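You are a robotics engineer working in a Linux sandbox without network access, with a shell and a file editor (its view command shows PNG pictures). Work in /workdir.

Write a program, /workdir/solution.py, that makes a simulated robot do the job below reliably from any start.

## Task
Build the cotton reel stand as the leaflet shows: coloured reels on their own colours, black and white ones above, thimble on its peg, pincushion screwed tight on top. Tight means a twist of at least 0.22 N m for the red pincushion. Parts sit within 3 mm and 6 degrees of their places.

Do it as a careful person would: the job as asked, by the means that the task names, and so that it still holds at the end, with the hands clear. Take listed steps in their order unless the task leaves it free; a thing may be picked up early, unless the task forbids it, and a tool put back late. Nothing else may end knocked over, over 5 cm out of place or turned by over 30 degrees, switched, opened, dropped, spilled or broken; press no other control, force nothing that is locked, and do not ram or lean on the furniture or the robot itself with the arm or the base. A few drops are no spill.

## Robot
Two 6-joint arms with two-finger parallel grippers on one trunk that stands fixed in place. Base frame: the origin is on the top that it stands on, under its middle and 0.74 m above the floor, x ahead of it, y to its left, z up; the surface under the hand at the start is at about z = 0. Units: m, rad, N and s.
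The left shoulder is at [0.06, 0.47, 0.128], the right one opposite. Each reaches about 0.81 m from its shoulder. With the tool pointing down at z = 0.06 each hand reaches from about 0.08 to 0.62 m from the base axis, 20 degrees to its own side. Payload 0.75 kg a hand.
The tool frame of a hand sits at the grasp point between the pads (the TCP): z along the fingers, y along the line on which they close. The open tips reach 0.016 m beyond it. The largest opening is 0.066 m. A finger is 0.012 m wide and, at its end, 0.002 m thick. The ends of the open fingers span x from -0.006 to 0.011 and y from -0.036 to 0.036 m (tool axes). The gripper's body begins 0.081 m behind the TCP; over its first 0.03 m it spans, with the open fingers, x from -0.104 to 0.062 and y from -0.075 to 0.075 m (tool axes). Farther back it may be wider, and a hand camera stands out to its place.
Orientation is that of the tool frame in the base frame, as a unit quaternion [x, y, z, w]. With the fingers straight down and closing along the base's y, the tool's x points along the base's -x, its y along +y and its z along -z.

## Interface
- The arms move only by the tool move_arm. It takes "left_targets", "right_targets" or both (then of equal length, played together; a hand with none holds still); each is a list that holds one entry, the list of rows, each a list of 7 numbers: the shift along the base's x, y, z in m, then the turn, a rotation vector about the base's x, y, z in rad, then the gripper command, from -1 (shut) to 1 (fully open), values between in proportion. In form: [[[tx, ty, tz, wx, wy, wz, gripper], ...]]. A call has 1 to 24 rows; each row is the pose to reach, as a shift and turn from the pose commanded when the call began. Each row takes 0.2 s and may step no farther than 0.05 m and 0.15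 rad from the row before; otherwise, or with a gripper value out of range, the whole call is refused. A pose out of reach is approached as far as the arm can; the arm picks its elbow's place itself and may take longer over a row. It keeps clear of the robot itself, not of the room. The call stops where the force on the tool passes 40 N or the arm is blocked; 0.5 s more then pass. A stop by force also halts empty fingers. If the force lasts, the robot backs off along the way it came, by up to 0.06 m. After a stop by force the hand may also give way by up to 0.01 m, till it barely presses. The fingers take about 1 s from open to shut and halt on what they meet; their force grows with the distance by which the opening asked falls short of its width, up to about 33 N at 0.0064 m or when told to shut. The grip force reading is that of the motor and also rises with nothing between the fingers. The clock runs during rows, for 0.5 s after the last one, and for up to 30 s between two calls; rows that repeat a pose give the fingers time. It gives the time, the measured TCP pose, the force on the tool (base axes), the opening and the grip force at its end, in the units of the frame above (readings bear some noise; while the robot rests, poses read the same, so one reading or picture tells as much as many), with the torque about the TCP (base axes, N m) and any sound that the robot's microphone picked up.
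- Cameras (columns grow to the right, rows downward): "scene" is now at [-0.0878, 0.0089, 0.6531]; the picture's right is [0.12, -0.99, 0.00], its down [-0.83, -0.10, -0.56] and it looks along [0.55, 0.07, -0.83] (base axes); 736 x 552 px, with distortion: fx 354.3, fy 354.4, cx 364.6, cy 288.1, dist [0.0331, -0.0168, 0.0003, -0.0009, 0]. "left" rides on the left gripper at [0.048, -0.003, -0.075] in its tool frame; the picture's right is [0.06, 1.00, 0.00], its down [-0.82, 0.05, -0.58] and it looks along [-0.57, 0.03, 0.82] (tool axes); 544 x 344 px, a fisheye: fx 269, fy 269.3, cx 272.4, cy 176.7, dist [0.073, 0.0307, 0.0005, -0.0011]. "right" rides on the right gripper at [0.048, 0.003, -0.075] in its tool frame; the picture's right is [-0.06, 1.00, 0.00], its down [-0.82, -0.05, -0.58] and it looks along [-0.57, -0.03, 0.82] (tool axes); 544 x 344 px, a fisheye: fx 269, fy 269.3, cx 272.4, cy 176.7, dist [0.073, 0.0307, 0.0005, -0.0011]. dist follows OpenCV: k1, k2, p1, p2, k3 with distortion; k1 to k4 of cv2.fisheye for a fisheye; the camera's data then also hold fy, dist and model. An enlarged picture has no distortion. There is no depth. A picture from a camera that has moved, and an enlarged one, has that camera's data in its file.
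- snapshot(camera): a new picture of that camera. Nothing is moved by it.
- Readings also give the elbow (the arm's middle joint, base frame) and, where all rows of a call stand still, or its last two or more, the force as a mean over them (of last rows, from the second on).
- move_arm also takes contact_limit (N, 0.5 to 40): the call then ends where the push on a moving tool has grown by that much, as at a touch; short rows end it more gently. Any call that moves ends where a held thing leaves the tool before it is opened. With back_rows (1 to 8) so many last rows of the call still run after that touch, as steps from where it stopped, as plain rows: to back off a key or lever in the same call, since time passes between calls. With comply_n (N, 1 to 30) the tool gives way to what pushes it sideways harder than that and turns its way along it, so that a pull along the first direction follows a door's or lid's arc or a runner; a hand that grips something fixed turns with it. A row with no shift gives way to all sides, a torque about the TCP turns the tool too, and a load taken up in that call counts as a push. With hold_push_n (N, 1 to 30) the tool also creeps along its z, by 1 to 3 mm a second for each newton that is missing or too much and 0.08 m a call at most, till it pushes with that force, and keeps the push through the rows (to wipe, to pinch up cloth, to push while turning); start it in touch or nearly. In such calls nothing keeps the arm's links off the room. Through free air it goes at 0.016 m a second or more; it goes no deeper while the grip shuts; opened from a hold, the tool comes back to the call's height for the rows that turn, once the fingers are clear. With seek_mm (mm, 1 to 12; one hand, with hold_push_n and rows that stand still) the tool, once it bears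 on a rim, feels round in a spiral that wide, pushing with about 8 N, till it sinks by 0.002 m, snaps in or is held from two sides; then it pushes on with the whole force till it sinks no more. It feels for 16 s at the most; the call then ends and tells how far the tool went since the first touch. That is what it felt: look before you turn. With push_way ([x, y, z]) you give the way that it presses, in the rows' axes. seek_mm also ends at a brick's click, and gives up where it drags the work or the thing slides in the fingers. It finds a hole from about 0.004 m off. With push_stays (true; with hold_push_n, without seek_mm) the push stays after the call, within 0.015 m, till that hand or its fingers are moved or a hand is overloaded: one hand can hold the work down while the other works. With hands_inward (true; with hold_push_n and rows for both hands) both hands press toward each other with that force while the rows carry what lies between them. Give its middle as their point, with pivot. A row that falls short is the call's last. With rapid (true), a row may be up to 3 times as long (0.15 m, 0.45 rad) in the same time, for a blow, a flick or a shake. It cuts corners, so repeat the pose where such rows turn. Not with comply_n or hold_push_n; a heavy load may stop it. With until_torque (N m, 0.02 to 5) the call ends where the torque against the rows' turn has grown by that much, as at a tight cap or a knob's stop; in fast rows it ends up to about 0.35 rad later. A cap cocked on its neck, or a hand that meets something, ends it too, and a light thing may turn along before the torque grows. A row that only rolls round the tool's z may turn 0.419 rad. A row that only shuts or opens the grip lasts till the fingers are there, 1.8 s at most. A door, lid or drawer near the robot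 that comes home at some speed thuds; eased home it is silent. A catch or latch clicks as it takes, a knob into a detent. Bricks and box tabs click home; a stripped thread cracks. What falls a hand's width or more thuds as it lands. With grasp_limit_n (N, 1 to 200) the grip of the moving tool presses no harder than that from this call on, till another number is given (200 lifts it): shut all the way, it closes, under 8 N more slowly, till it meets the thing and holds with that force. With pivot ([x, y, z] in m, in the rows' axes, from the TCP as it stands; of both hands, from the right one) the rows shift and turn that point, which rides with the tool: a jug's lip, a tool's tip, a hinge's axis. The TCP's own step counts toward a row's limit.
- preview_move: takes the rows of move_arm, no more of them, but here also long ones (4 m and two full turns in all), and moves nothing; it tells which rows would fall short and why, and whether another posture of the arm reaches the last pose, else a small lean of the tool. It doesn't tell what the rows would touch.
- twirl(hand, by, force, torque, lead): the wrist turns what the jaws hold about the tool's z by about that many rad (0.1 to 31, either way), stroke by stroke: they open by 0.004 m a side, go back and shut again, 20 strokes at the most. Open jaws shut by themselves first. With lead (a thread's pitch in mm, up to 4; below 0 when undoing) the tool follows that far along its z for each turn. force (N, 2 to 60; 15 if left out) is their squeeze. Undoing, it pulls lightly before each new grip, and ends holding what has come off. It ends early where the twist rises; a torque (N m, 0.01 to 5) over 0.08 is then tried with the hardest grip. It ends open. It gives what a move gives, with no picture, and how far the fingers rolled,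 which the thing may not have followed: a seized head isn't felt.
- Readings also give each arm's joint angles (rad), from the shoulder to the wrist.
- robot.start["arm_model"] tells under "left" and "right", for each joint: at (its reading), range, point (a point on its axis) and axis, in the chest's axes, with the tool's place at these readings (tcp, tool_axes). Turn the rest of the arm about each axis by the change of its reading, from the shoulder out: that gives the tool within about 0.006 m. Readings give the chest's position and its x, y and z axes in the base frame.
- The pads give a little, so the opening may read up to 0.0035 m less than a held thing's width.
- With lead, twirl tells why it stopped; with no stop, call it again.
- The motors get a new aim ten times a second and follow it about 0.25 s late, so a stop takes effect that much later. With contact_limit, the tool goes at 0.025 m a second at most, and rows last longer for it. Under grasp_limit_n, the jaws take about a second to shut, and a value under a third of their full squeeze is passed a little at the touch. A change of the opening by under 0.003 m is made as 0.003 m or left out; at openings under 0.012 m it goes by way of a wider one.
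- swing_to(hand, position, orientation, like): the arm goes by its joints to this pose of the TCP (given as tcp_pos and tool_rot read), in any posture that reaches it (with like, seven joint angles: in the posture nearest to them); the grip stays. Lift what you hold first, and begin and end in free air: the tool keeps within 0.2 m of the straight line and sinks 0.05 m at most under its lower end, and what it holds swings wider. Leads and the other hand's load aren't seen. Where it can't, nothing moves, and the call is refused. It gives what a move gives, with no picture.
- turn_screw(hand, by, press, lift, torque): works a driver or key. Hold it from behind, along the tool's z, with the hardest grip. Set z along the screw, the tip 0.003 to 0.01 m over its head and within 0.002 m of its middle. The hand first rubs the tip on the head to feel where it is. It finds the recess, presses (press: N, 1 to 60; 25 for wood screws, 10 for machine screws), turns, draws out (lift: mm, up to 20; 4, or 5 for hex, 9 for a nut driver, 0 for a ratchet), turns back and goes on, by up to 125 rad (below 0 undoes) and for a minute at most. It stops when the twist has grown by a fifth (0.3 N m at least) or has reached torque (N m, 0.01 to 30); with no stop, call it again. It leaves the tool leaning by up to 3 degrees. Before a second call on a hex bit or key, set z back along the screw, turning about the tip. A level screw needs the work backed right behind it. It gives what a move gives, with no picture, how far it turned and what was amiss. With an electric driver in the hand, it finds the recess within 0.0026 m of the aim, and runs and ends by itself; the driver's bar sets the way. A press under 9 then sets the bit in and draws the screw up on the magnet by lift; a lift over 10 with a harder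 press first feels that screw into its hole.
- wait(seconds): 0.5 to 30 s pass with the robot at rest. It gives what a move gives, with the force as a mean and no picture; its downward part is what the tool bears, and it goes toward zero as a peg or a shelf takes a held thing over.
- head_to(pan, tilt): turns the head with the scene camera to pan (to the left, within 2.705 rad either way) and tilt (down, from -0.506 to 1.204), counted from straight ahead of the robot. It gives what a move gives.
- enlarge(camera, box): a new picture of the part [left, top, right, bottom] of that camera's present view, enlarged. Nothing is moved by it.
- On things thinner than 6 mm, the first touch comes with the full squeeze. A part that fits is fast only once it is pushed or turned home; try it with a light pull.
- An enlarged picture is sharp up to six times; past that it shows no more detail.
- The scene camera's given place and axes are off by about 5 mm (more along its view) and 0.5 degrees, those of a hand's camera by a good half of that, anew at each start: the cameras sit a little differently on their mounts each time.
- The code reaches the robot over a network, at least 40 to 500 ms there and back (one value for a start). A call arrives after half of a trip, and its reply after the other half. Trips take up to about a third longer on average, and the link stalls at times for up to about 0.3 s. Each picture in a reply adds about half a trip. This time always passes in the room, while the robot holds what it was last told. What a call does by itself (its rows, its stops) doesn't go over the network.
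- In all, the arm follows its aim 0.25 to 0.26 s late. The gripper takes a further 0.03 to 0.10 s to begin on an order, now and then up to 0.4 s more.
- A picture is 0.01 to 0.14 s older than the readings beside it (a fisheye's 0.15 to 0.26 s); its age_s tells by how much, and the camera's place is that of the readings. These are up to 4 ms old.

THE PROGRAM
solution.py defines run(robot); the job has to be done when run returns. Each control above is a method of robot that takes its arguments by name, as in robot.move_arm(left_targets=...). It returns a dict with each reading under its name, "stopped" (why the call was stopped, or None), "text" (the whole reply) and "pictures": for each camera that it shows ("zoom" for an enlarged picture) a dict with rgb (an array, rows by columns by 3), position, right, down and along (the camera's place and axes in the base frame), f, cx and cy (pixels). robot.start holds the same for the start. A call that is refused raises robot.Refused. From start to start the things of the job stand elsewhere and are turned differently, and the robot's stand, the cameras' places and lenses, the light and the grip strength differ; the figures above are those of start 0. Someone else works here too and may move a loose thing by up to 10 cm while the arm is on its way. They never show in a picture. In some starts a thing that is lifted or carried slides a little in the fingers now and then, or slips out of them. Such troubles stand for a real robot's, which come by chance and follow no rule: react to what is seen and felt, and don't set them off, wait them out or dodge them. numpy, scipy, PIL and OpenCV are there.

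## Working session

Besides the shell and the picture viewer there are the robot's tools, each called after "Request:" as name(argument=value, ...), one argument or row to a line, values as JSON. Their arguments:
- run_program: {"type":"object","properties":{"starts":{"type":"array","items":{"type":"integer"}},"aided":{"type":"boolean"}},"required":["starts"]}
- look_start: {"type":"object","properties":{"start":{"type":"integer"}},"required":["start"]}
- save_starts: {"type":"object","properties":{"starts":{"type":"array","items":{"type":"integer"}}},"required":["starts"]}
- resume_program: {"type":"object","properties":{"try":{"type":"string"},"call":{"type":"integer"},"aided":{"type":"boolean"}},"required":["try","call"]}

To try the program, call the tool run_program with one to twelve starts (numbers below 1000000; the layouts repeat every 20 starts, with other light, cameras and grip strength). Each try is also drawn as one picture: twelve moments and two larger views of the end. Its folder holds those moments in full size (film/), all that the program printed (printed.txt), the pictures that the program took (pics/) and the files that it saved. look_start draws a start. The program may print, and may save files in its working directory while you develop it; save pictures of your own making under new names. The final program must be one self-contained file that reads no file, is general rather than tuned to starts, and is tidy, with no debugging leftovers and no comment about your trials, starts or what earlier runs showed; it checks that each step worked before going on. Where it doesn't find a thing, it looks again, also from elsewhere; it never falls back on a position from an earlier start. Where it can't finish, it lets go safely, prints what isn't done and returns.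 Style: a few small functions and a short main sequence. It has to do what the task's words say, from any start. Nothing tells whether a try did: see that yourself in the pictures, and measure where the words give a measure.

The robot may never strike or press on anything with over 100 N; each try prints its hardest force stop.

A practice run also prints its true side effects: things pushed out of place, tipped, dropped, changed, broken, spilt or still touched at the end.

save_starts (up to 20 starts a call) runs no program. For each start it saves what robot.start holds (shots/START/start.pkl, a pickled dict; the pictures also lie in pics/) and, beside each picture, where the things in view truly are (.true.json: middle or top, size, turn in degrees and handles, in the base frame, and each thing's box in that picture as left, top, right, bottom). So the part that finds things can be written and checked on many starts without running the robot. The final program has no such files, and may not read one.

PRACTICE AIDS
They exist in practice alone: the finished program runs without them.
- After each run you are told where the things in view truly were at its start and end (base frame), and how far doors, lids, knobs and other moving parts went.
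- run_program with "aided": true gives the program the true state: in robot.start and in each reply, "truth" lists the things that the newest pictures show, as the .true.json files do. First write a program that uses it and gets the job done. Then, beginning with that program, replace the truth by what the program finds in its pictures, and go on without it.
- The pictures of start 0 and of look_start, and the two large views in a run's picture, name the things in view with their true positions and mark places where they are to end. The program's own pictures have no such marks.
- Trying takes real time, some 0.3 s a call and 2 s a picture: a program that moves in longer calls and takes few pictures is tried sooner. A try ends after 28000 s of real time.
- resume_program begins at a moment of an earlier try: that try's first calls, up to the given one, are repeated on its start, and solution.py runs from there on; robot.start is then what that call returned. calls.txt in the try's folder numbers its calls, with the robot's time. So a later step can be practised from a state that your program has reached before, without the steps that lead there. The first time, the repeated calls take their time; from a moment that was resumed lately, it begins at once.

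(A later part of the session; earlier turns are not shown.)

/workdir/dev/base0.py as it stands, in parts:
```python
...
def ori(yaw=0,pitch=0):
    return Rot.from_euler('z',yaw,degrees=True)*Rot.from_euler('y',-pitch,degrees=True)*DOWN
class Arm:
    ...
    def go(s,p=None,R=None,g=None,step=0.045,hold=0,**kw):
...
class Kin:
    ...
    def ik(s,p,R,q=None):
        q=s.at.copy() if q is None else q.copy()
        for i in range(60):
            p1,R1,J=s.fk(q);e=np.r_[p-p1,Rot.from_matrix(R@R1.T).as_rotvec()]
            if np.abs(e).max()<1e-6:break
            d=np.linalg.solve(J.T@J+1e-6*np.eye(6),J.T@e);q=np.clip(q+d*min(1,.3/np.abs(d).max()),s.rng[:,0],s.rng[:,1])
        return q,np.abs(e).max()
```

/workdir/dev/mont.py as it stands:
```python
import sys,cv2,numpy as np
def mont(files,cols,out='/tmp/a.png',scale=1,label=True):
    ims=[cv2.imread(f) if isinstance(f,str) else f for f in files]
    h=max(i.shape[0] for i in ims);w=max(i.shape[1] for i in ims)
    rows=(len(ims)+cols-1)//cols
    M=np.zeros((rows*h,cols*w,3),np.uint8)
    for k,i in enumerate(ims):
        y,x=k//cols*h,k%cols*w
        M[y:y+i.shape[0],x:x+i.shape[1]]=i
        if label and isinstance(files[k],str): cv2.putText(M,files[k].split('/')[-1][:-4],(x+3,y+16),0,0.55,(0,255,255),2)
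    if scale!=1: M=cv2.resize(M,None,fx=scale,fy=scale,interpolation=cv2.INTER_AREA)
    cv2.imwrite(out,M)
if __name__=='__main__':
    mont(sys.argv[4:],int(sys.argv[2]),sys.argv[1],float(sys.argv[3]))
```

View /tmp/a.png

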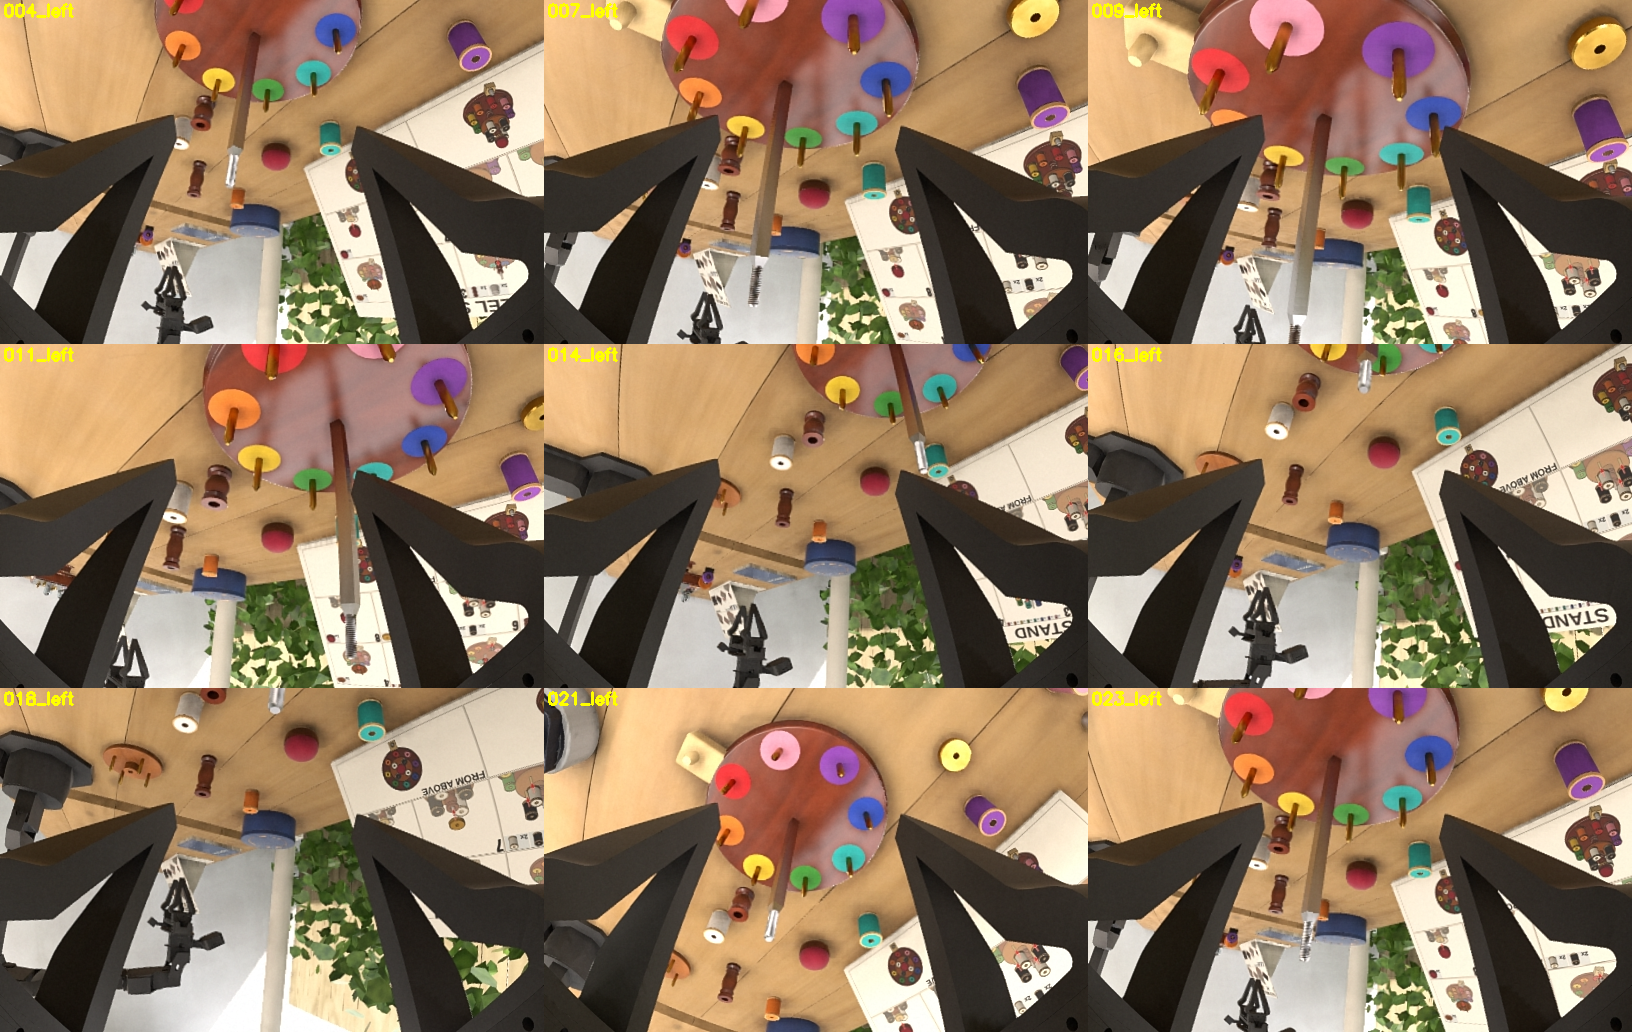

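View /tmp/b.png

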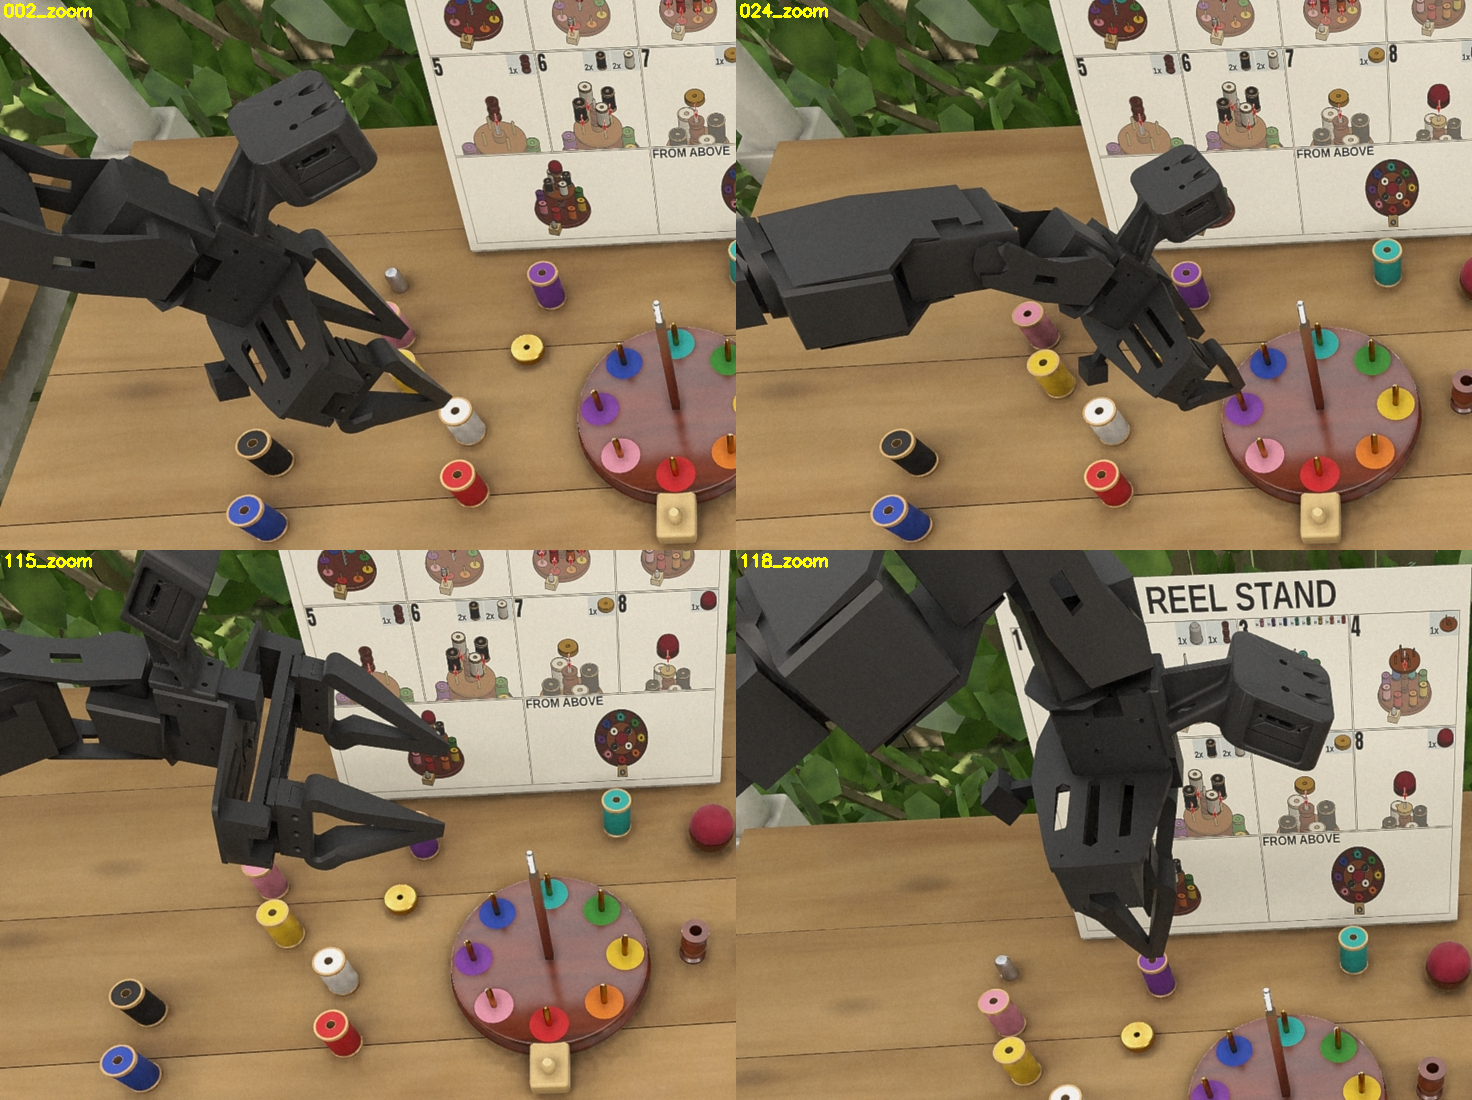

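```bash
cd /workdir
cat dev/base0.py > solution.py; cat >> solution.py <<'E'
def run(robot):
    import builtins,io,contextlib
    log=[]
    with contextlib.redirect_stdout(io.StringIO()):
        A={h:Arm(robot,h) for h in ('left','right')}
        s=robot.start['pictures']['scene']
        def back(u,v,z):
            d=s['along']+s['right']*(u-s['cx'])/s['f']+s['down']*(v-s['cy'])/s['f'];return s['position']+d*(z-s['position'][2])/d[2]
        def pic(h,tag,box=None):
            r=robot.enlarge(camera=h,box=box) if box else robot.snapshot(camera=h)
            log.append((tag,h,A[h].last if h in A else None,list(r['pictures'].values())[0]))
        parts=[('right','short',back(392.5,232,.02),.045),('right','cushion',back(400,183,.02),.04),('right','long',[.361,-.274,0],.068),('right','tier',[.242,-.362,0],.04),('right','white',[.29,-.156,0],.042),
          ('left','washer',back(265,213,.005),.01),('left','thimble',[.48,.349,0],.024),('left','black',[.268,.44,0],.042),('left','red',[.221,.248,0],.042)]
        for h,n,p,top in parts:
            u=np.array([p[0],p[1],top/2])-s['position'];z=u@s['along'];x,y=s['cx']+s['f']*(u@s['right'])/z,s['cy']+s['f']*(u@s['down'])/z
            pic('scene',n,[int(x-55),int(y-40),int(x+55),int(y+40)])
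        pic('scene','foot',[270,185,390,295])
        for h,n,p,top in parts:
            a=A[h];sy=.47 if h=='left' else -.47
            yaw=np.degrees(np.arctan2(p[1]-sy,p[0]-.06))
            a.go([p[0],p[1],.16],ori(yaw,10));a.go([p[0],p[1],top+.04],ori(yaw,10),hold=2);pic(h,n);pic(h,n,[170,10,374,210])
            a.go([p[0],p[1],max(top+.02,.06)],ori(yaw,40),hold=2);pic(h,n);pic(h,n,[170,0,374,200])
            a.go([p[0],p[1],.16],ori(yaw,10))
            if n=='white': a.go([.25,-.4,.25],ori(30,10))
        a=A['left'];c=np.array([0.2925,0.0507,0])
        a.go([.22,.15,.22],ori(-60,10))
        for p,yaw,pitch in [([-.03,.09,.12],-70,20),([-.09,.03,.12],-30,20),([-.06,.06,.2],-50,20)]:
            a.go(c+p,ori(yaw,pitch),hold=2);pic('left','foot');pic('left','foot',[100,0,444,344])
        a.go(c+[-.015,.02,.19],ori(-60,45),hold=2);pic('left','rod',[190,40,354,200])
        a.go([.25,.25,.25],ori(-60,75))
        for g in (1,.3,-.1,-.5,-1):
            a.go(g=g,hold=5);pic('left','finger')
    pickle.dump((robot.start,log),open('log.pkl','wb'))
E
```

```text
(no output)
```

Request:
run_program(
  starts=[7],
)

```text
start 7: the program ran to its end; ended at 101 s after 106 calls; force stops 0; side effects: none; picture: runs/005_start7/film.png
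truly, at the start (base frame, m): reel stand foot middle [0.273, 0.05, 0.087], turned -92.0 degrees; red cotton reel middle [0.221, 0.248, 0.021], turned -158.0 degrees; orange cotton reel middle [0.482, -0.337, 0.021], turned -90.0 degrees; yellow cotton reel middle [0.348, 0.316, 0.021], turned 137.0 degrees; green cotton reel middle [0.068, 0.136, 0.021], turned -49.0 degrees; teal cotton reel middle [0.466, -0.027, 0.021], turned 98.0 degrees; blue cotton reel middle [0.199, 0.434, 0.021], turned 49.0 degrees; purple cotton reel middle [0.45, 0.182, 0.021], turned -2.0 degrees; pink cotton reel middle [0.409, 0.338, 0.021], turned 17.0 degrees; white cotton reel middle [0.29, -0.156, 0.021], turned 69.0 degrees; black cotton reel middle [0.268, 0.44, 0.021], turned 115.0 degrees; white cotton reel middle [0.289, 0.256, 0.021], turned -96.0 degrees; black cotton reel middle [0.069, 0.203, 0.021], turned -162.0 degrees; silver thimble middle [0.48, 0.349, 0.012], turned 100.0 degrees; long turned pillar middle [0.361, -0.274, 0.034], turned -102.0 degrees; round tier middle [0.242, -0.362, 0.02], turned 112.0 degrees
truly, at the end (base frame, m): reel stand foot middle [0.273, 0.05, 0.087], turned -92.0 degrees; red cotton reel middle [0.221, 0.248, 0.021], turned -158.0 degrees; orange cotton reel middle [0.482, -0.337, 0.021], turned -90.0 degrees; yellow cotton reel middle [0.348, 0.316, 0.021], turned 137.0 degrees; green cotton reel middle [0.068, 0.136, 0.021], turned -49.0 degrees; teal cotton reel middle [0.466, -0.027, 0.021], turned 98.0 degrees; blue cotton reel middle [0.199, 0.434, 0.021], turned 49.0 degrees; purple cotton reel middle [0.45, 0.182, 0.021], turned -2.0 degrees; pink cotton reel middle [0.409, 0.338, 0.021], turned 17.0 degrees; white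 cotton reel middle [0.29, -0.156, 0.021], turned 69.0 degrees; black cotton reel middle [0.268, 0.44, 0.021], turned 115.0 degrees; white cotton reel middle [0.289, 0.256, 0.021], turned -96.0 degrees; black cotton reel middle [0.069, 0.203, 0.021], turned -162.0 degrees; silver thimble middle [0.48, 0.349, 0.012], turned 100.0 degrees; long turned pillar middle [0.361, -0.274, 0.034], turned -102.0 degrees; round tier middle [0.242, -0.362, 0.02], turned 112.0 degrees
```

```bash
cd /workdir; python3 - <<'E'
import sys;sys.path.insert(0,'dev')
from base0 import *
from mont import mont
import glob
st,log=pickle.load(open(glob.glob('runs/005*/log.pkl')[0],'rb'))
print([(i,l[0],l[3]['rgb'].shape[:2],round(l[3]['f'])) for i,l in enumerate(log) if i in (0,10,11,13,47,52)])
Z=[l[3]['rgb'][:,:,::-1] for l in log[10:46] if 'model' not in l[3]]
Z=[z[:,96:640] if z.shape[1]>600 else z for z in Z]
mont([Z[i] for i in (1,3,5,7,11,13,15,17)],4,'/tmp/a.png',0.72)
E
```

```text
[(0, 'short', (550, 736), 2108), (10, 'short', (344, 544), 269), (11, 'short', (544, 544), 623), (13, 'short', (544, 544), 615), (47, 'foot', (544, 544), 338), (52, 'rod', (544, 544), 813)]
```

View /tmp/a.png

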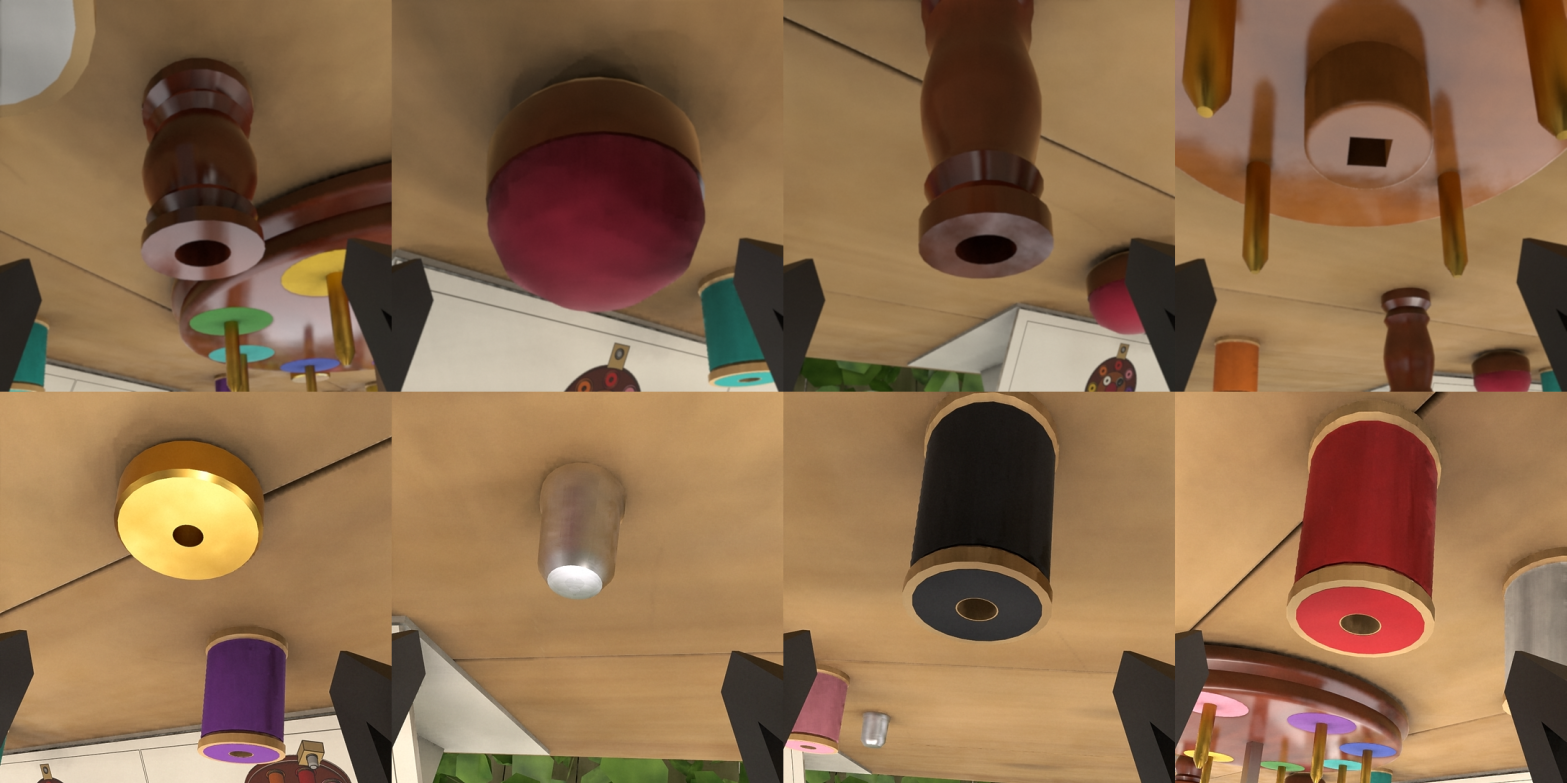

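```bash
cd /workdir; cat > dev/vis.py <<'E'
import cv2
import numpy as np
from scipy.spatial.transform import Rotation

UP = np.array([0.0, 0.0, 1.0])


# ---------------------------------------------------------------- poses

def pose(position=(0, 0, 0), turn=(0, 0, 0)):
    """A 4x4 pose from a position and a rotation vector or matrix."""
    T = np.eye(4)
    T[:3, :3] = turn if np.ndim(turn) == 2 else cv2.Rodrigues(np.array(turn, float))[0]
    T[:3, 3] = position
    return T


def inverse(T):
    return pose(-T[:3, :3].T @ T[:3, 3], T[:3, :3].T)


def apply(T, points):
    return np.asarray(points) @ T[:3, :3].T + T[:3, 3]


def nudged(T, twist):
    """T shifted by twist[:3] and turned about its own origin by twist[3:]."""
    return pose(T[:3, 3] + twist[:3], pose(turn=twist[3:])[:3, :3] @ T[:3, :3])


def gap(T, start):
    """The twist that nudges start into T."""
    turn = Rotation.from_matrix(T[:3, :3] @ start[:3, :3].T).as_rotvec()
    return np.r_[T[:3, 3] - start[:3, 3], turn]


def unit(v):
    return v / (np.linalg.norm(v, axis=-1, keepdims=True) + 1e-12)


# ---------------------------------------------------------------- pictures

class View:
    """A picture and its camera; eye is the camera's pose, which may be corrected later."""

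    def __init__(self, picture):
        self.data = picture
        axes = np.array([picture['right'], picture['down'], picture['along']], float).T
        self.read = pose(picture['position'], Rotation.from_matrix(axes).as_matrix())
        self.eye = self.read.copy()
        self.rgb = cv2.GaussianBlur(picture['rgb'].astype(np.float32), (0, 0), 0.8)
        self.size = np.array(self.rgb.shape[1::-1])
        self.covers = []

    def pixels(self, points):
        d, local = self.data, apply(inverse(self.eye), points)
        xy = local[..., :2] / np.maximum(local[..., 2:], 1e-3)
        r = np.linalg.norm(xy, axis=-1, keepdims=True) + 1e-9
        if d.get('model') == 'fisheye':
            a = np.arctan(r)
            xy = xy / r * a * np.polyval([*d['dist'][::-1], 1], a * a)
        elif d.get('model') == 'radial':
            xy = xy * np.polyval([*d['dist'][1::-1], 1], np.minimum(r * r, 2))
        return xy * [d['f'], d.get('fy', d['f'])] + [d['cx'] - 0.5, d['cy'] - 0.5]

    def colours(self, pixels):
        flat = pixels.reshape(len(pixels), -1, 2).astype(np.float32)
        found = cv2.remap(self.rgb, flat, None, cv2.INTER_LINEAR, borderMode=cv2.BORDER_REPLICATE)
        return found.reshape(pixels.shape[:-1] + (3,))

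    def shows(self, pixels):
        inside = ((pixels > 3) & (pixels < self.size - 4)).all(axis=-1)
        for hull in self.covers:
            edge = np.roll(hull, -1, axis=0) - hull
            offset = pixels[..., None, :] - hull
            inside &= (edge[:, 0] * offset[..., 1] < edge[:, 1] * offset[..., 0]).any(axis=-1)
        return inside


def tone(rgb):
    """Log colour with the brightness played down, so that steps hardly depend on the light."""
    level = np.log(np.asarray(rgb, np.float32) + 12)
    return 1.5 * level - 1.1 * level.mean(axis=-1, keepdims=True)


# ---------------------------------------------------------------- shapes

class Shape:
    """Edges to look for (with the colours inside and outside of each) and cylinders that hide things."""

    def __init__(self):
        self.edges, self.sides, self.solids = [], [], []

    def add(self, points, inward, inside, outside):
        step = np.zeros(3) if outside is None else unit(tone(inside) - tone(outside))
        along = unit(np.gradient(points, axis=0))
        self.edges.append(np.hstack(np.broadcast_arrays(points, along, inward, step)))

    def ring(self, r, z, inside=None, outside=None, at=(0, 0), count=36):
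        angle = np.arange(-1, count + 1) * 2 * np.pi / count
        out = np.c_[np.cos(angle), np.sin(angle), 0 * angle]
        self.add(r * out + [*at, z], -out, inside, outside)
        self.edges[-1] = self.edges[-1][1:-1]

    def line(self, start, end, inward, inside=None, outside=None, count=8):
        self.add(np.linspace(start, end, count), np.array(inward, float), inside, outside)

    def side(self, low, high, inside=None, outside=None, at=(0, 0), count=8):
        """The outline of a cone between (radius, height) low and high."""
        step = np.zeros(3) if outside is None else unit(tone(inside) - tone(outside))
        slope = (high[0] - low[0]) / (high[1] - low[1])
        self.sides += [[*at, r, z, slope, sign, *step] for r, z in np.linspace(low, high, count) for sign in (-1, 1)]

    def solid(self, r, low, high, at=(0, 0)):
        self.solids.append([*at, r, low, high])

    def outline(self, eye):
        """Rows of point, tangent, inward direction and colour step, as seen from eye."""
        rows = list(self.edges)
        if self.sides:
            table = np.array(self.sides)
            x, y, r, z, slope, sign = table[:, :6].T
            touch = (r - slope * (z - eye[2])) / np.hypot(eye[0] - x, eye[1] - y)
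            angle = np.arctan2(eye[1] - y, eye[0] - x) + sign * np.arccos(np.clip(touch, -1, 1))
            out = np.c_[np.cos(angle), np.sin(angle), 0 * angle]
            rows.append(np.c_[np.c_[x, y, z] + r[:, None] * out, unit(UP + slope[:, None] * out), -out, table[:, 6:]])
        return np.vstack(rows)

    def hides(self, points, eye, swell=0.0):
        if not self.solids:
            return np.zeros(len(points), bool)
        x, y, r, low, high = np.array(self.solids).T[..., None]
        way = eye - points
        dx, dy = points[:, 0] - x, points[:, 1] - y
        ends = np.sort([(low - swell - points[:, 2]) / way[:, 2], (high + swell - points[:, 2]) / way[:, 2]], axis=0)
        t = np.clip(-(dx * way[:, 0] + dy * way[:, 1]) / (way[:, 0] ** 2 + way[:, 1] ** 2 + 1e-12),
                    np.maximum(ends[0], 0), ends[1])
        crossed = np.hypot(dx + t * way[:, 0], dy + t * way[:, 1]) < r + swell
        return (crossed & (ends[1] > 0) & (ends[0] < 1)).any(axis=0)


# ---------------------------------------------------------------- fitting shapes to pictures

def visible_edges(view, shape, T, blockers=()):
    """Points, pixels, outward normals and colour steps of the edges that the view can show."""
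    eye = apply(inverse(T), view.eye[:3, 3])
    rows = shape.outline(eye)
    points = apply(T, rows[:, :3])
    pixels = view.pixels(points)
    keep = view.shows(pixels) & ~shape.hides(rows[:, :3], eye, -0.0002)
    for other, place in blockers:
        back = inverse(place)
        keep &= ~other.hides(apply(back, points), apply(back, view.eye[:3, 3]), 0.001)
    along = unit(view.pixels(apply(T, rows[:, :3] + 1e-4 * rows[:, 3:6])) - pixels)
    normals = along[:, ::-1] * [1, -1]
    inward = view.pixels(apply(T, rows[:, :3] + 1e-4 * rows[:, 6:9])) - pixels
    normals *= np.where((normals * inward).sum(axis=1) > 0, -1, 1)[:, None]
    return points[keep], pixels[keep], normals[keep], rows[keep, 9:], keep


def edge_match(inner, outer, steps):
    """0 to 1: how much a pair of tones looks like the edge that is looked for."""
    change = inner - outer
    size = np.linalg.norm(change, axis=-1) + 1e-6
    agree = np.where(steps.any(axis=-1), (change * steps).sum(axis=-1) / size, 0.6)
    return size ** 2 / (size ** 2 + 0.12 ** 2) * np.clip(0.25 + 0.9 * agree, 0, 1) ** 1.5


def edge_offsets(view, pixels, normals, steps, spread):
    """For each edge point, how far along its normal the likeliest edge lies, and how good that is."""
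    reach = int(2.5 * spread) + 3
    s = np.arange(-reach, reach + 1)
    strip = view.colours(pixels[:, None] + s[:, None] * normals[:, None])
    tones = tone(strip)
    slope = np.linalg.norm(strip[:, 2:] - strip[:, :-2], axis=-1)
    before, here, after = slope[:, :-2], slope[:, 1:-1], slope[:, 2:]
    good = edge_match(tones[:, :-4], tones[:, 4:], steps[:, None]) * ((here >= before) & (here > after))
    good *= 0.6 + 0.4 * here / (here.max(axis=1, keepdims=True) + 1e-6)
    place = s[2:-2] + 0.5 * (before - after) / np.minimum(before - 2 * here + after, -1e-6)
    best = np.arange(len(good)), np.argmax(good * np.exp(-0.5 * (s[2:-2] / spread) ** 2), axis=1)
    return np.where(good[best] > 0, place[best], 0), good[best]


def refine(view, shape, T, prior, weight, blockers=(), spreads=(5, 4, 3, 2.5, 2, 1.5, 1.5, 1.5)):
    """Pull pose T onto the picture's edges. Gives the pose, its score and the edges' information matrix."""
    score, information = 0.0, np.zeros((6, 6))
    for spread in spreads:
        points, pixels, normals, steps, _ = visible_edges(view, shape, T, blockers)
        if len(points) < 12:
            return T, 0.0, np.zeros((6, 6))
        offsets, good = edge_offsets(view, pixels, normals, steps, spread)
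        moved = view.pixels(points[:, None] + 1e-5 * np.eye(3)) - pixels[:, None]
        pull = (moved * normals[:, None]).sum(axis=-1) / 1e-5
        J = np.c_[pull, np.cross(points - T[:3, 3], pull)]
        twist = np.zeros(6)
        for _ in range(3):
            w = good / (1 + ((offsets - J @ twist) / (0.6 * spread)) ** 2) ** 2 / spread ** 2
            information = J.T @ (J * w[:, None])
            twist = np.linalg.solve(information + weight, J.T @ (w * offsets) + weight @ gap(prior, T))
        T = nudged(T, twist)
        score = np.sum(good * np.exp(-0.5 * ((offsets - J @ twist) / 1.2) ** 2)) / (len(good) + 10)
    return T, score, information


def coarse_shifts(view, shape, T, reach, blockers=(), count=3):
    """The few shifts of the whole outline, within reach pixels, that match the picture best."""
    _, pixels, normals, steps, _ = visible_edges(view, shape, T, blockers)
    if len(pixels) < 12:
        return []
    some = slice(None, None, len(pixels) // 130 + 1)
    pixels, normals, steps = pixels[some, None], normals[some, None], steps[some, None]
    stride = max(1.5, reach / 20)
    line = np.arange(-reach, reach + stride, stride)
    shifts = np.stack(np.meshgrid(line, line), axis=-1).reshape(-1, 2)
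    inner, outer = (tone(view.colours(pixels + shifts + k * (1 + stride) * normals)) for k in (-1, 1))
    scores = edge_match(inner, outer, steps).mean(axis=0).reshape(len(line), -1).astype(np.float32)
    peaks = np.flatnonzero(scores == cv2.dilate(scores, np.ones((5, 5))))
    return shifts[peaks[np.argsort(-scores.ravel()[peaks])[:count]]]


def locate(view, shape, prior, spread, reach, blockers=()):
    """Find a shape near its expected pose. spread: the prior's deviations; reach: search radius in metres."""
    weight = np.diag(1 / np.square(spread))
    middle = apply(prior, shape.outline(UP)[:, :3].mean(axis=0))
    scale = apply(inverse(view.eye), middle)[2] / view.data['f']
    starts = [np.zeros(2), *coarse_shifts(view, shape, prior, reach / scale, blockers)]
    fits = [refine(view, shape, nudged(prior, np.r_[view.eye[:3, :2] @ s * scale, 0, 0, 0]), prior, weight, blockers)
            for s in starts]
    return max(fits, key=lambda fit: fit[1])
E
cat > dev/dbg.py <<'E'
import sys;sys.path.insert(0,'/workdir/dev')
import pickle,glob,json,cv2,numpy as np
from mont import mont
np.set_printoptions(precision=4,suppress=True,linewidth=200)
def draw(V,view,items,k=1,crop=None):
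    im=np.ascontiguousarray(view.data['rgb'][:,:,::-1]);im=cv2.resize(im,None,fx=k,fy=k,interpolation=cv2.INTER_CUBIC);allp=[]
    for it in items:
        shape,T=it[:2];bl=it[2] if len(it)>2 else ()
        P,px,n,st,_=V.visible_edges(view,shape,T,bl)
        if not len(px): continue
        off,good=V.edge_offsets(view,px,n,st,1.5);allp.append(px)
        for p,o,g in zip(px,off,good):
            c=(0,255,0) if g>.3 and abs(o)<1.2 else (255,0,255) if g>.3 else (255,120,0)
            cv2.circle(im,tuple(np.round(((p+.5)*k-.5)*16).astype(int)),22,c,-1,cv2.LINE_AA,4)
    for h in view.covers: cv2.polylines(im,[np.round(np.clip(h,-5000,5000)*k).astype(np.int32)],True,(0,255,255))
    if crop and allp:
        p=np.vstack(allp)*k;c=(p.min(0)+p.max(0))/2;r=max((p.max(0)-p.min(0)).max()*.58,20)
        s=crop/(2*r);im=cv2.warpAffine(im,np.array([[s,0,crop/2-s*c[0]],[0,s,crop/2-s*c[1]]]),(crop,crop),flags=cv2.INTER_AREA)
    return im
E
cat > dev/cal1.py <<'E'
from dbg import *
import vis as V
from vis import *
from scipy.optimize import least_squares
WOOD=(165,130,85);RIM=(205,165,110);MAH=(110,60,52);DARK=(45,25,15);BRASS=(120,75,25)
COL=dict(red=(205,35,45),orange=(230,125,50),yellow=(230,195,45),green=(65,150,55),teal=(45,175,165),blue=(45,75,175),purple=(125,60,165),pink=(230,140,170),white=(230,228,220),black=(45,45,45))
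RING=['yellow','green','teal','blue','purple','pink','red','orange']
def reel(p,c):
    s=Shape();C=np.array(COL[c])
    s.ring(p['label'],42e-3,C,RIM);s.ring(p['hole'],42e-3,DARK if c!='black' else RIM,C,count=16);s.ring(p['R'],42e-3,RIM,WOOD)
    s.ring(p['R'],42e-3-p['fl'],RIM,C*.6);s.ring(p['body'],p['fl'],C*.6,RIM);s.side((p['body'],.007),(p['body'],.034),C*.6,WOOD,count=12)
    s.ring(p['R'],0)
    s.solid(p['R'],.042-p['fl'],.042);s.solid(p['body'],0,.042);s.solid(p['R'],0,p['fl']);return s
def foot(p,c=None):
    s=Shape()
    for k,c in enumerate(RING):
        at=p['ring']*np.array([np.cos(k*np.pi/4),np.sin(k*np.pi/4)])
        s.ring(p['disc'],p['top'],COL[c],MAH,at,28);s.solid(p['peg'],p['top'],p['top']+.028,at)
        s.side((p['peg'],p['top']+.002),(p['peg'],p['top']+.02),None,None,at,6)
    s.ring(.098,0.001,MAH,WOOD,count=90)
    s.solid(.098,0,.008);s.solid(.094,0,p['top']);s.solid(.0045,0,.174);s.solid(.022,0,.03,(0,-.117))
    s.ring(p['tipr'],.174,(240,240,240),WOOD,count=12)
    return s
def calibrate(make,p,free,obs,rounds=4):
    p=dict(p);Ts=[o[2] for o in obs]
    for it in range(rounds):
        C=[]
        for (v,c,_),T in zip(obs,Ts):
            P,px,n,st,keep=visible_edges(v,make(p,c),T);off,good=edge_offsets(v,px,n,st,3 if it<2 else 1.5);C.append((keep,px+off[:,None]*n,n,np.sqrt(good)))
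        def f(x):
            q=dict(p);q.update(zip(free,x[:len(free)]));R=[]
            for i,((v,c,_),T) in enumerate(zip(obs,Ts)):
                tw=x[len(free)+6*i:][:6];T=nudged(T,tw);keep,t,n,w=C[i]
                rows=make(q,c).outline(apply(inverse(T),v.eye[:3,3]))[keep]
                R+= [((v.pixels(apply(T,rows[:,:3]))-t)*n).sum(1)*w,tw*[10,10,10,3,3,3]]
            return np.concatenate(R)
        r=least_squares(f,np.r_[[p[k] for k in free],np.zeros(6*len(obs))],loss='cauchy',f_scale=.7,x_scale=1e-3,max_nfev=8)
        p.update(zip(free,r.x));Ts=[nudged(T,r.x[len(free)+6*i:][:6]) for i,T in enumerate(Ts)]
    print({k:round(float(p[k])*1e3,2) for k in free},'med',np.median(np.abs(r.fun)))
    return p,Ts
if __name__=='__main__':
    st,log=pickle.load(open(glob.glob('/workdir/runs/005*/log.pkl')[0],'rb'))
    pos=dict(white=[.29,-.156,0],black=[.268,.44,0],red=[.221,.248,0])
    p=dict(label=.0128,hole=.004,R=.015,fl=.003,body=.0142);obs=[]
    for tag,h,r,pic in log:
        if tag in pos and 'model' not in pic:
            v=View(pic);T,s,_=locate(v,reel(p,tag),pose(pos[tag]),[.01]*3+[.05]*3,.02);print(tag,h,round(s,2),gap(T,pose(pos[tag])));obs.append((v,tag,T))
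    p,Ts=calibrate(reel,p,list(p),[o for o in obs if o[0].data['f']<1000])
    ims=[draw(V,o[0],[(reel(p,o[1]),T)],2,400) for o,T in zip([o for o in obs if o[0].data['f']<1000],Ts)][2:]
    p=dict(ring=.075,disc=.0185,top=.018,peg=.003,tipr=.002);obs=[];F=pose([.2925,.0507-.0014,0],[0,0,np.radians(-92)])
    for tag,h,r,pic in log:
        if tag=='foot':
            v=View(pic);T,s,_=locate(v,foot(p),F,[.01]*3+[.05]*3,.03);print(tag,h,round(s,2),gap(T,F));obs.append((v,tag,T))
    p,Ts=calibrate(foot,p,list(p),obs)
    ims+=[draw(V,o[0],[(foot(p),T)],2,400) for o,T in zip(obs,Ts)][:4]
    for T in Ts: print(gap(T,F))
    mont(ims,4)
E
cd dev; time python3 cal1.py
```

```text
white scene 0.63 [-0.0126 -0.0009  0.0172 -0.0197 -0.0377 -0.0001]
black scene 0.57 [-0.0089 -0.0066  0.011   0.0267 -0.0298  0.    ]
red scene 0.71 [-0.0117 -0.008   0.0184  0.0191 -0.0285 -0.    ]
white right 0.54 [-0.0013 -0.0021  0.0065  0.0171 -0.0198  0.    ]
white right 0.41 [-0.0039 -0.0013  0.0022  0.0354 -0.0107  0.    ]
black left 0.58 [-0.0042  0.0013  0.007   0.0194 -0.0238  0.    ]
black left 0.4 [-0.004   0.0009  0.0015  0.0352 -0.041   0.    ]
red left 0.62 [-0.002   0.0029  0.007  -0.0058 -0.0276  0.    ]
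red left 0.46 [-0.0042  0.0015  0.0018 -0.0144 -0.0371  0.    ]
{'label': 13.79, 'hole': 4.24, 'R': 15.8, 'fl': 3.23, 'body': 15.18} med 0.172974496255842
foot scene 0.71 [-0.0019 -0.0025  0.0019 -0.0041 -0.      0.0031]
foot left 0.71 [-0.004   0.0014  0.0042  0.0129 -0.0263 -0.0349]
foot left 0.69 [-0.0037  0.0015  0.0044  0.0122 -0.0274 -0.0342]
foot left 0.69 [-0.001  -0.0046  0.0075  0.0124 -0.0224 -0.0357]
foot left 0.7 [-0.0008 -0.0043  0.0076  0.0115 -0.0238 -0.0354]
foot left 0.76 [ 0.0005 -0.0006  0.0048  0.0132 -0.0249 -0.0318]
foot left 0.76 [ 0.0007 -0.0003  0.0053  0.0128 -0.0276 -0.0309]
{'ring': 74.02, 'disc': 18.39, 'top': 21.98, 'peg': 3.08, 'tipr': 2.0} med 0.0819122194609622
[-0.0067 -0.0031  0.0057 -0.0036  0.0009  0.0033]
[-0.0046  0.0036  0.0022  0.0137 -0.0261 -0.0348]
[-0.0043  0.0035  0.0023  0.0128 -0.0275 -0.0342]
[-0.0029 -0.0036  0.0054  0.0127 -0.0224 -0.0357]
[-0.0026 -0.0034  0.0055  0.0124 -0.0238 -0.0352]
[-0.0008  0.001   0.0037  0.0127 -0.0257 -0.0318]
[-0.0006  0.0012  0.0041  0.0128 -0.0275 -0.0309]/workdir/dev/vis.py:123: RuntimeWarning: divide by zero encountered in divide
  touch = (r - slope * (z - eye[2])) / np.hypot(eye[0] - x, eye[1] - y)

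real	0m12.621s
user	0m16.304s
sys	0m0.116s
```

View /tmp/a.png

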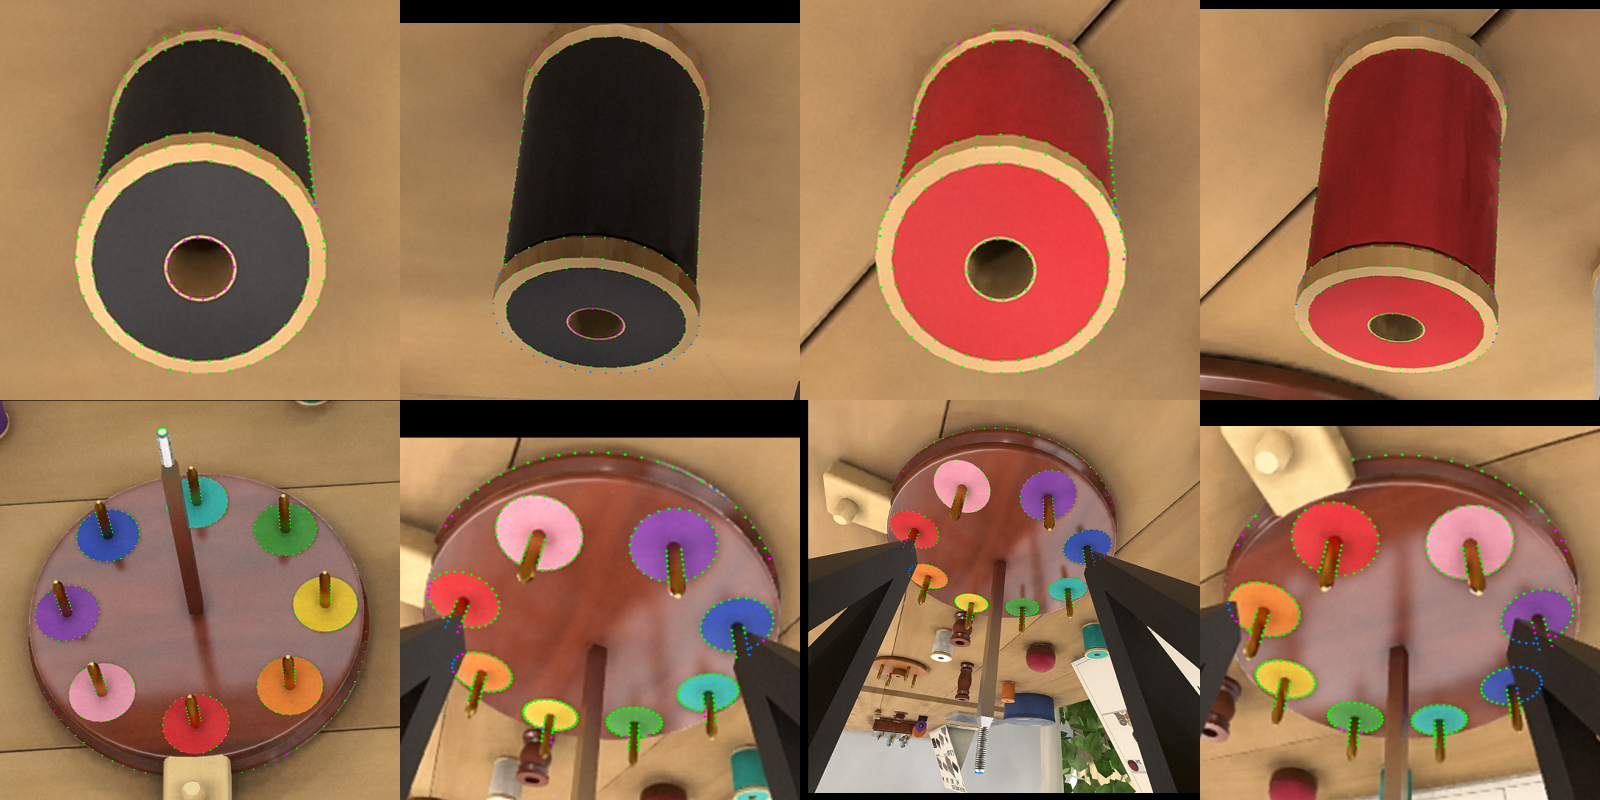

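```bash
cd /workdir; cat dev/base0.py > solution.py; cat >> solution.py <<'E'
def run(robot):
    import io,contextlib
    log=[];rng=np.random.default_rng(1)
    with contextlib.redirect_stdout(io.StringIO()):
        f=[t for t in robot.start['truth'] if 'foot' in t['name']][0];y=np.radians(f['yaw'])
        c=np.r_[np.array(f['centre'][:2])+.0195*np.array([-np.sin(y),np.cos(y)]),0]
        A={h:Arm(robot,h) for h in ('left','right')}
        park={h:([.22,.5*s,.25],ori(-20*s,10)) for h,s in (('left',1),('right',-1))}
        for h in A: A[h].go(A[h].p*[1,1,0]+[0,0,max(.23,A[h].p[2])],ori(0,15))
        for h in A: A[h].go(*park[h])
        for h in A:
            a=A[h];K=Kin(robot.start,h);sy=.47 if h=='left' else -.47;q=K.at
            def pic():
                r=robot.snapshot(camera=h);log.append((h,a.p.copy(),a.R.as_matrix(),a.last,r['pictures'][h]))
            n=0
            while n<14:
                az=np.degrees(np.arctan2(c[1]-sy,c[0]-.06));yaw=az+rng.uniform(-50,50);pitch=rng.uniform(0,40);R=ori(yaw,pitch)
                ray=R.apply([-np.sin(.33),0,np.cos(.33)]);p=c-ray*rng.uniform(.2,.36)-R.apply([.048,0,-.075])+rng.uniform(-.03,.03,3)
                if p[2]<(.21 if np.hypot(*(p-c)[:2])<.11 else .12) or np.hypot(p[0],p[1])<.2 or p[0]<.1 or p[0]>.42 or np.hypot(p[0]-.06,p[1]-sy)<.22: continue
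                up=np.r_[p[:2],max(p[2],.215)]
                q1,e=K.ik(up,R.as_matrix(),q)
                if e>1e-4 or q1[2]<.5 or q1[4]>2.1: continue
                q=q1;n+=1
                a.go(np.r_[a.p[:2],max(a.p[2],.215)]);a.go(up,R);a.go(p,hold=2);pic()
                if n in (3,9):
                    for d in np.vstack([np.eye(3),-np.eye(3),-np.eye(3),np.eye(3)])[[0,3,6,9,1,4,7,10,2,5,8,11]]:
                        a.go(a.p+d*.008,hold=1);pic()
            a.go(np.r_[a.p[:2],max(a.p[2],.215)]);a.go(*park[h])
    for l in log: l[4]['rgb']=np.array(l[4]['rgb'])
    pickle.dump((robot.start,log),open('log.pkl','wb'))
E
cd dev; python3 - <<'E'
from dbg import *
st,log=pickle.load(open(glob.glob('/workdir/runs/005*/log.pkl')[0],'rb'))
L=[l for l in log if l[0]=='finger']
print([l[2]['left_gripper_width'] for l in L])
ims=[]
for l in [L[0],L[2]]:
    im=(255*(l[3]['rgb'][:,:,::-1]/255.)**.6).astype(np.uint8)
    ims.append(cv2.resize(im[90:],None,fx=1.4,fy=1.4))
mont(ims,2)
E
```

```text
[0.0659, 0.0429, 0.03, 0.016, 0.0]
```

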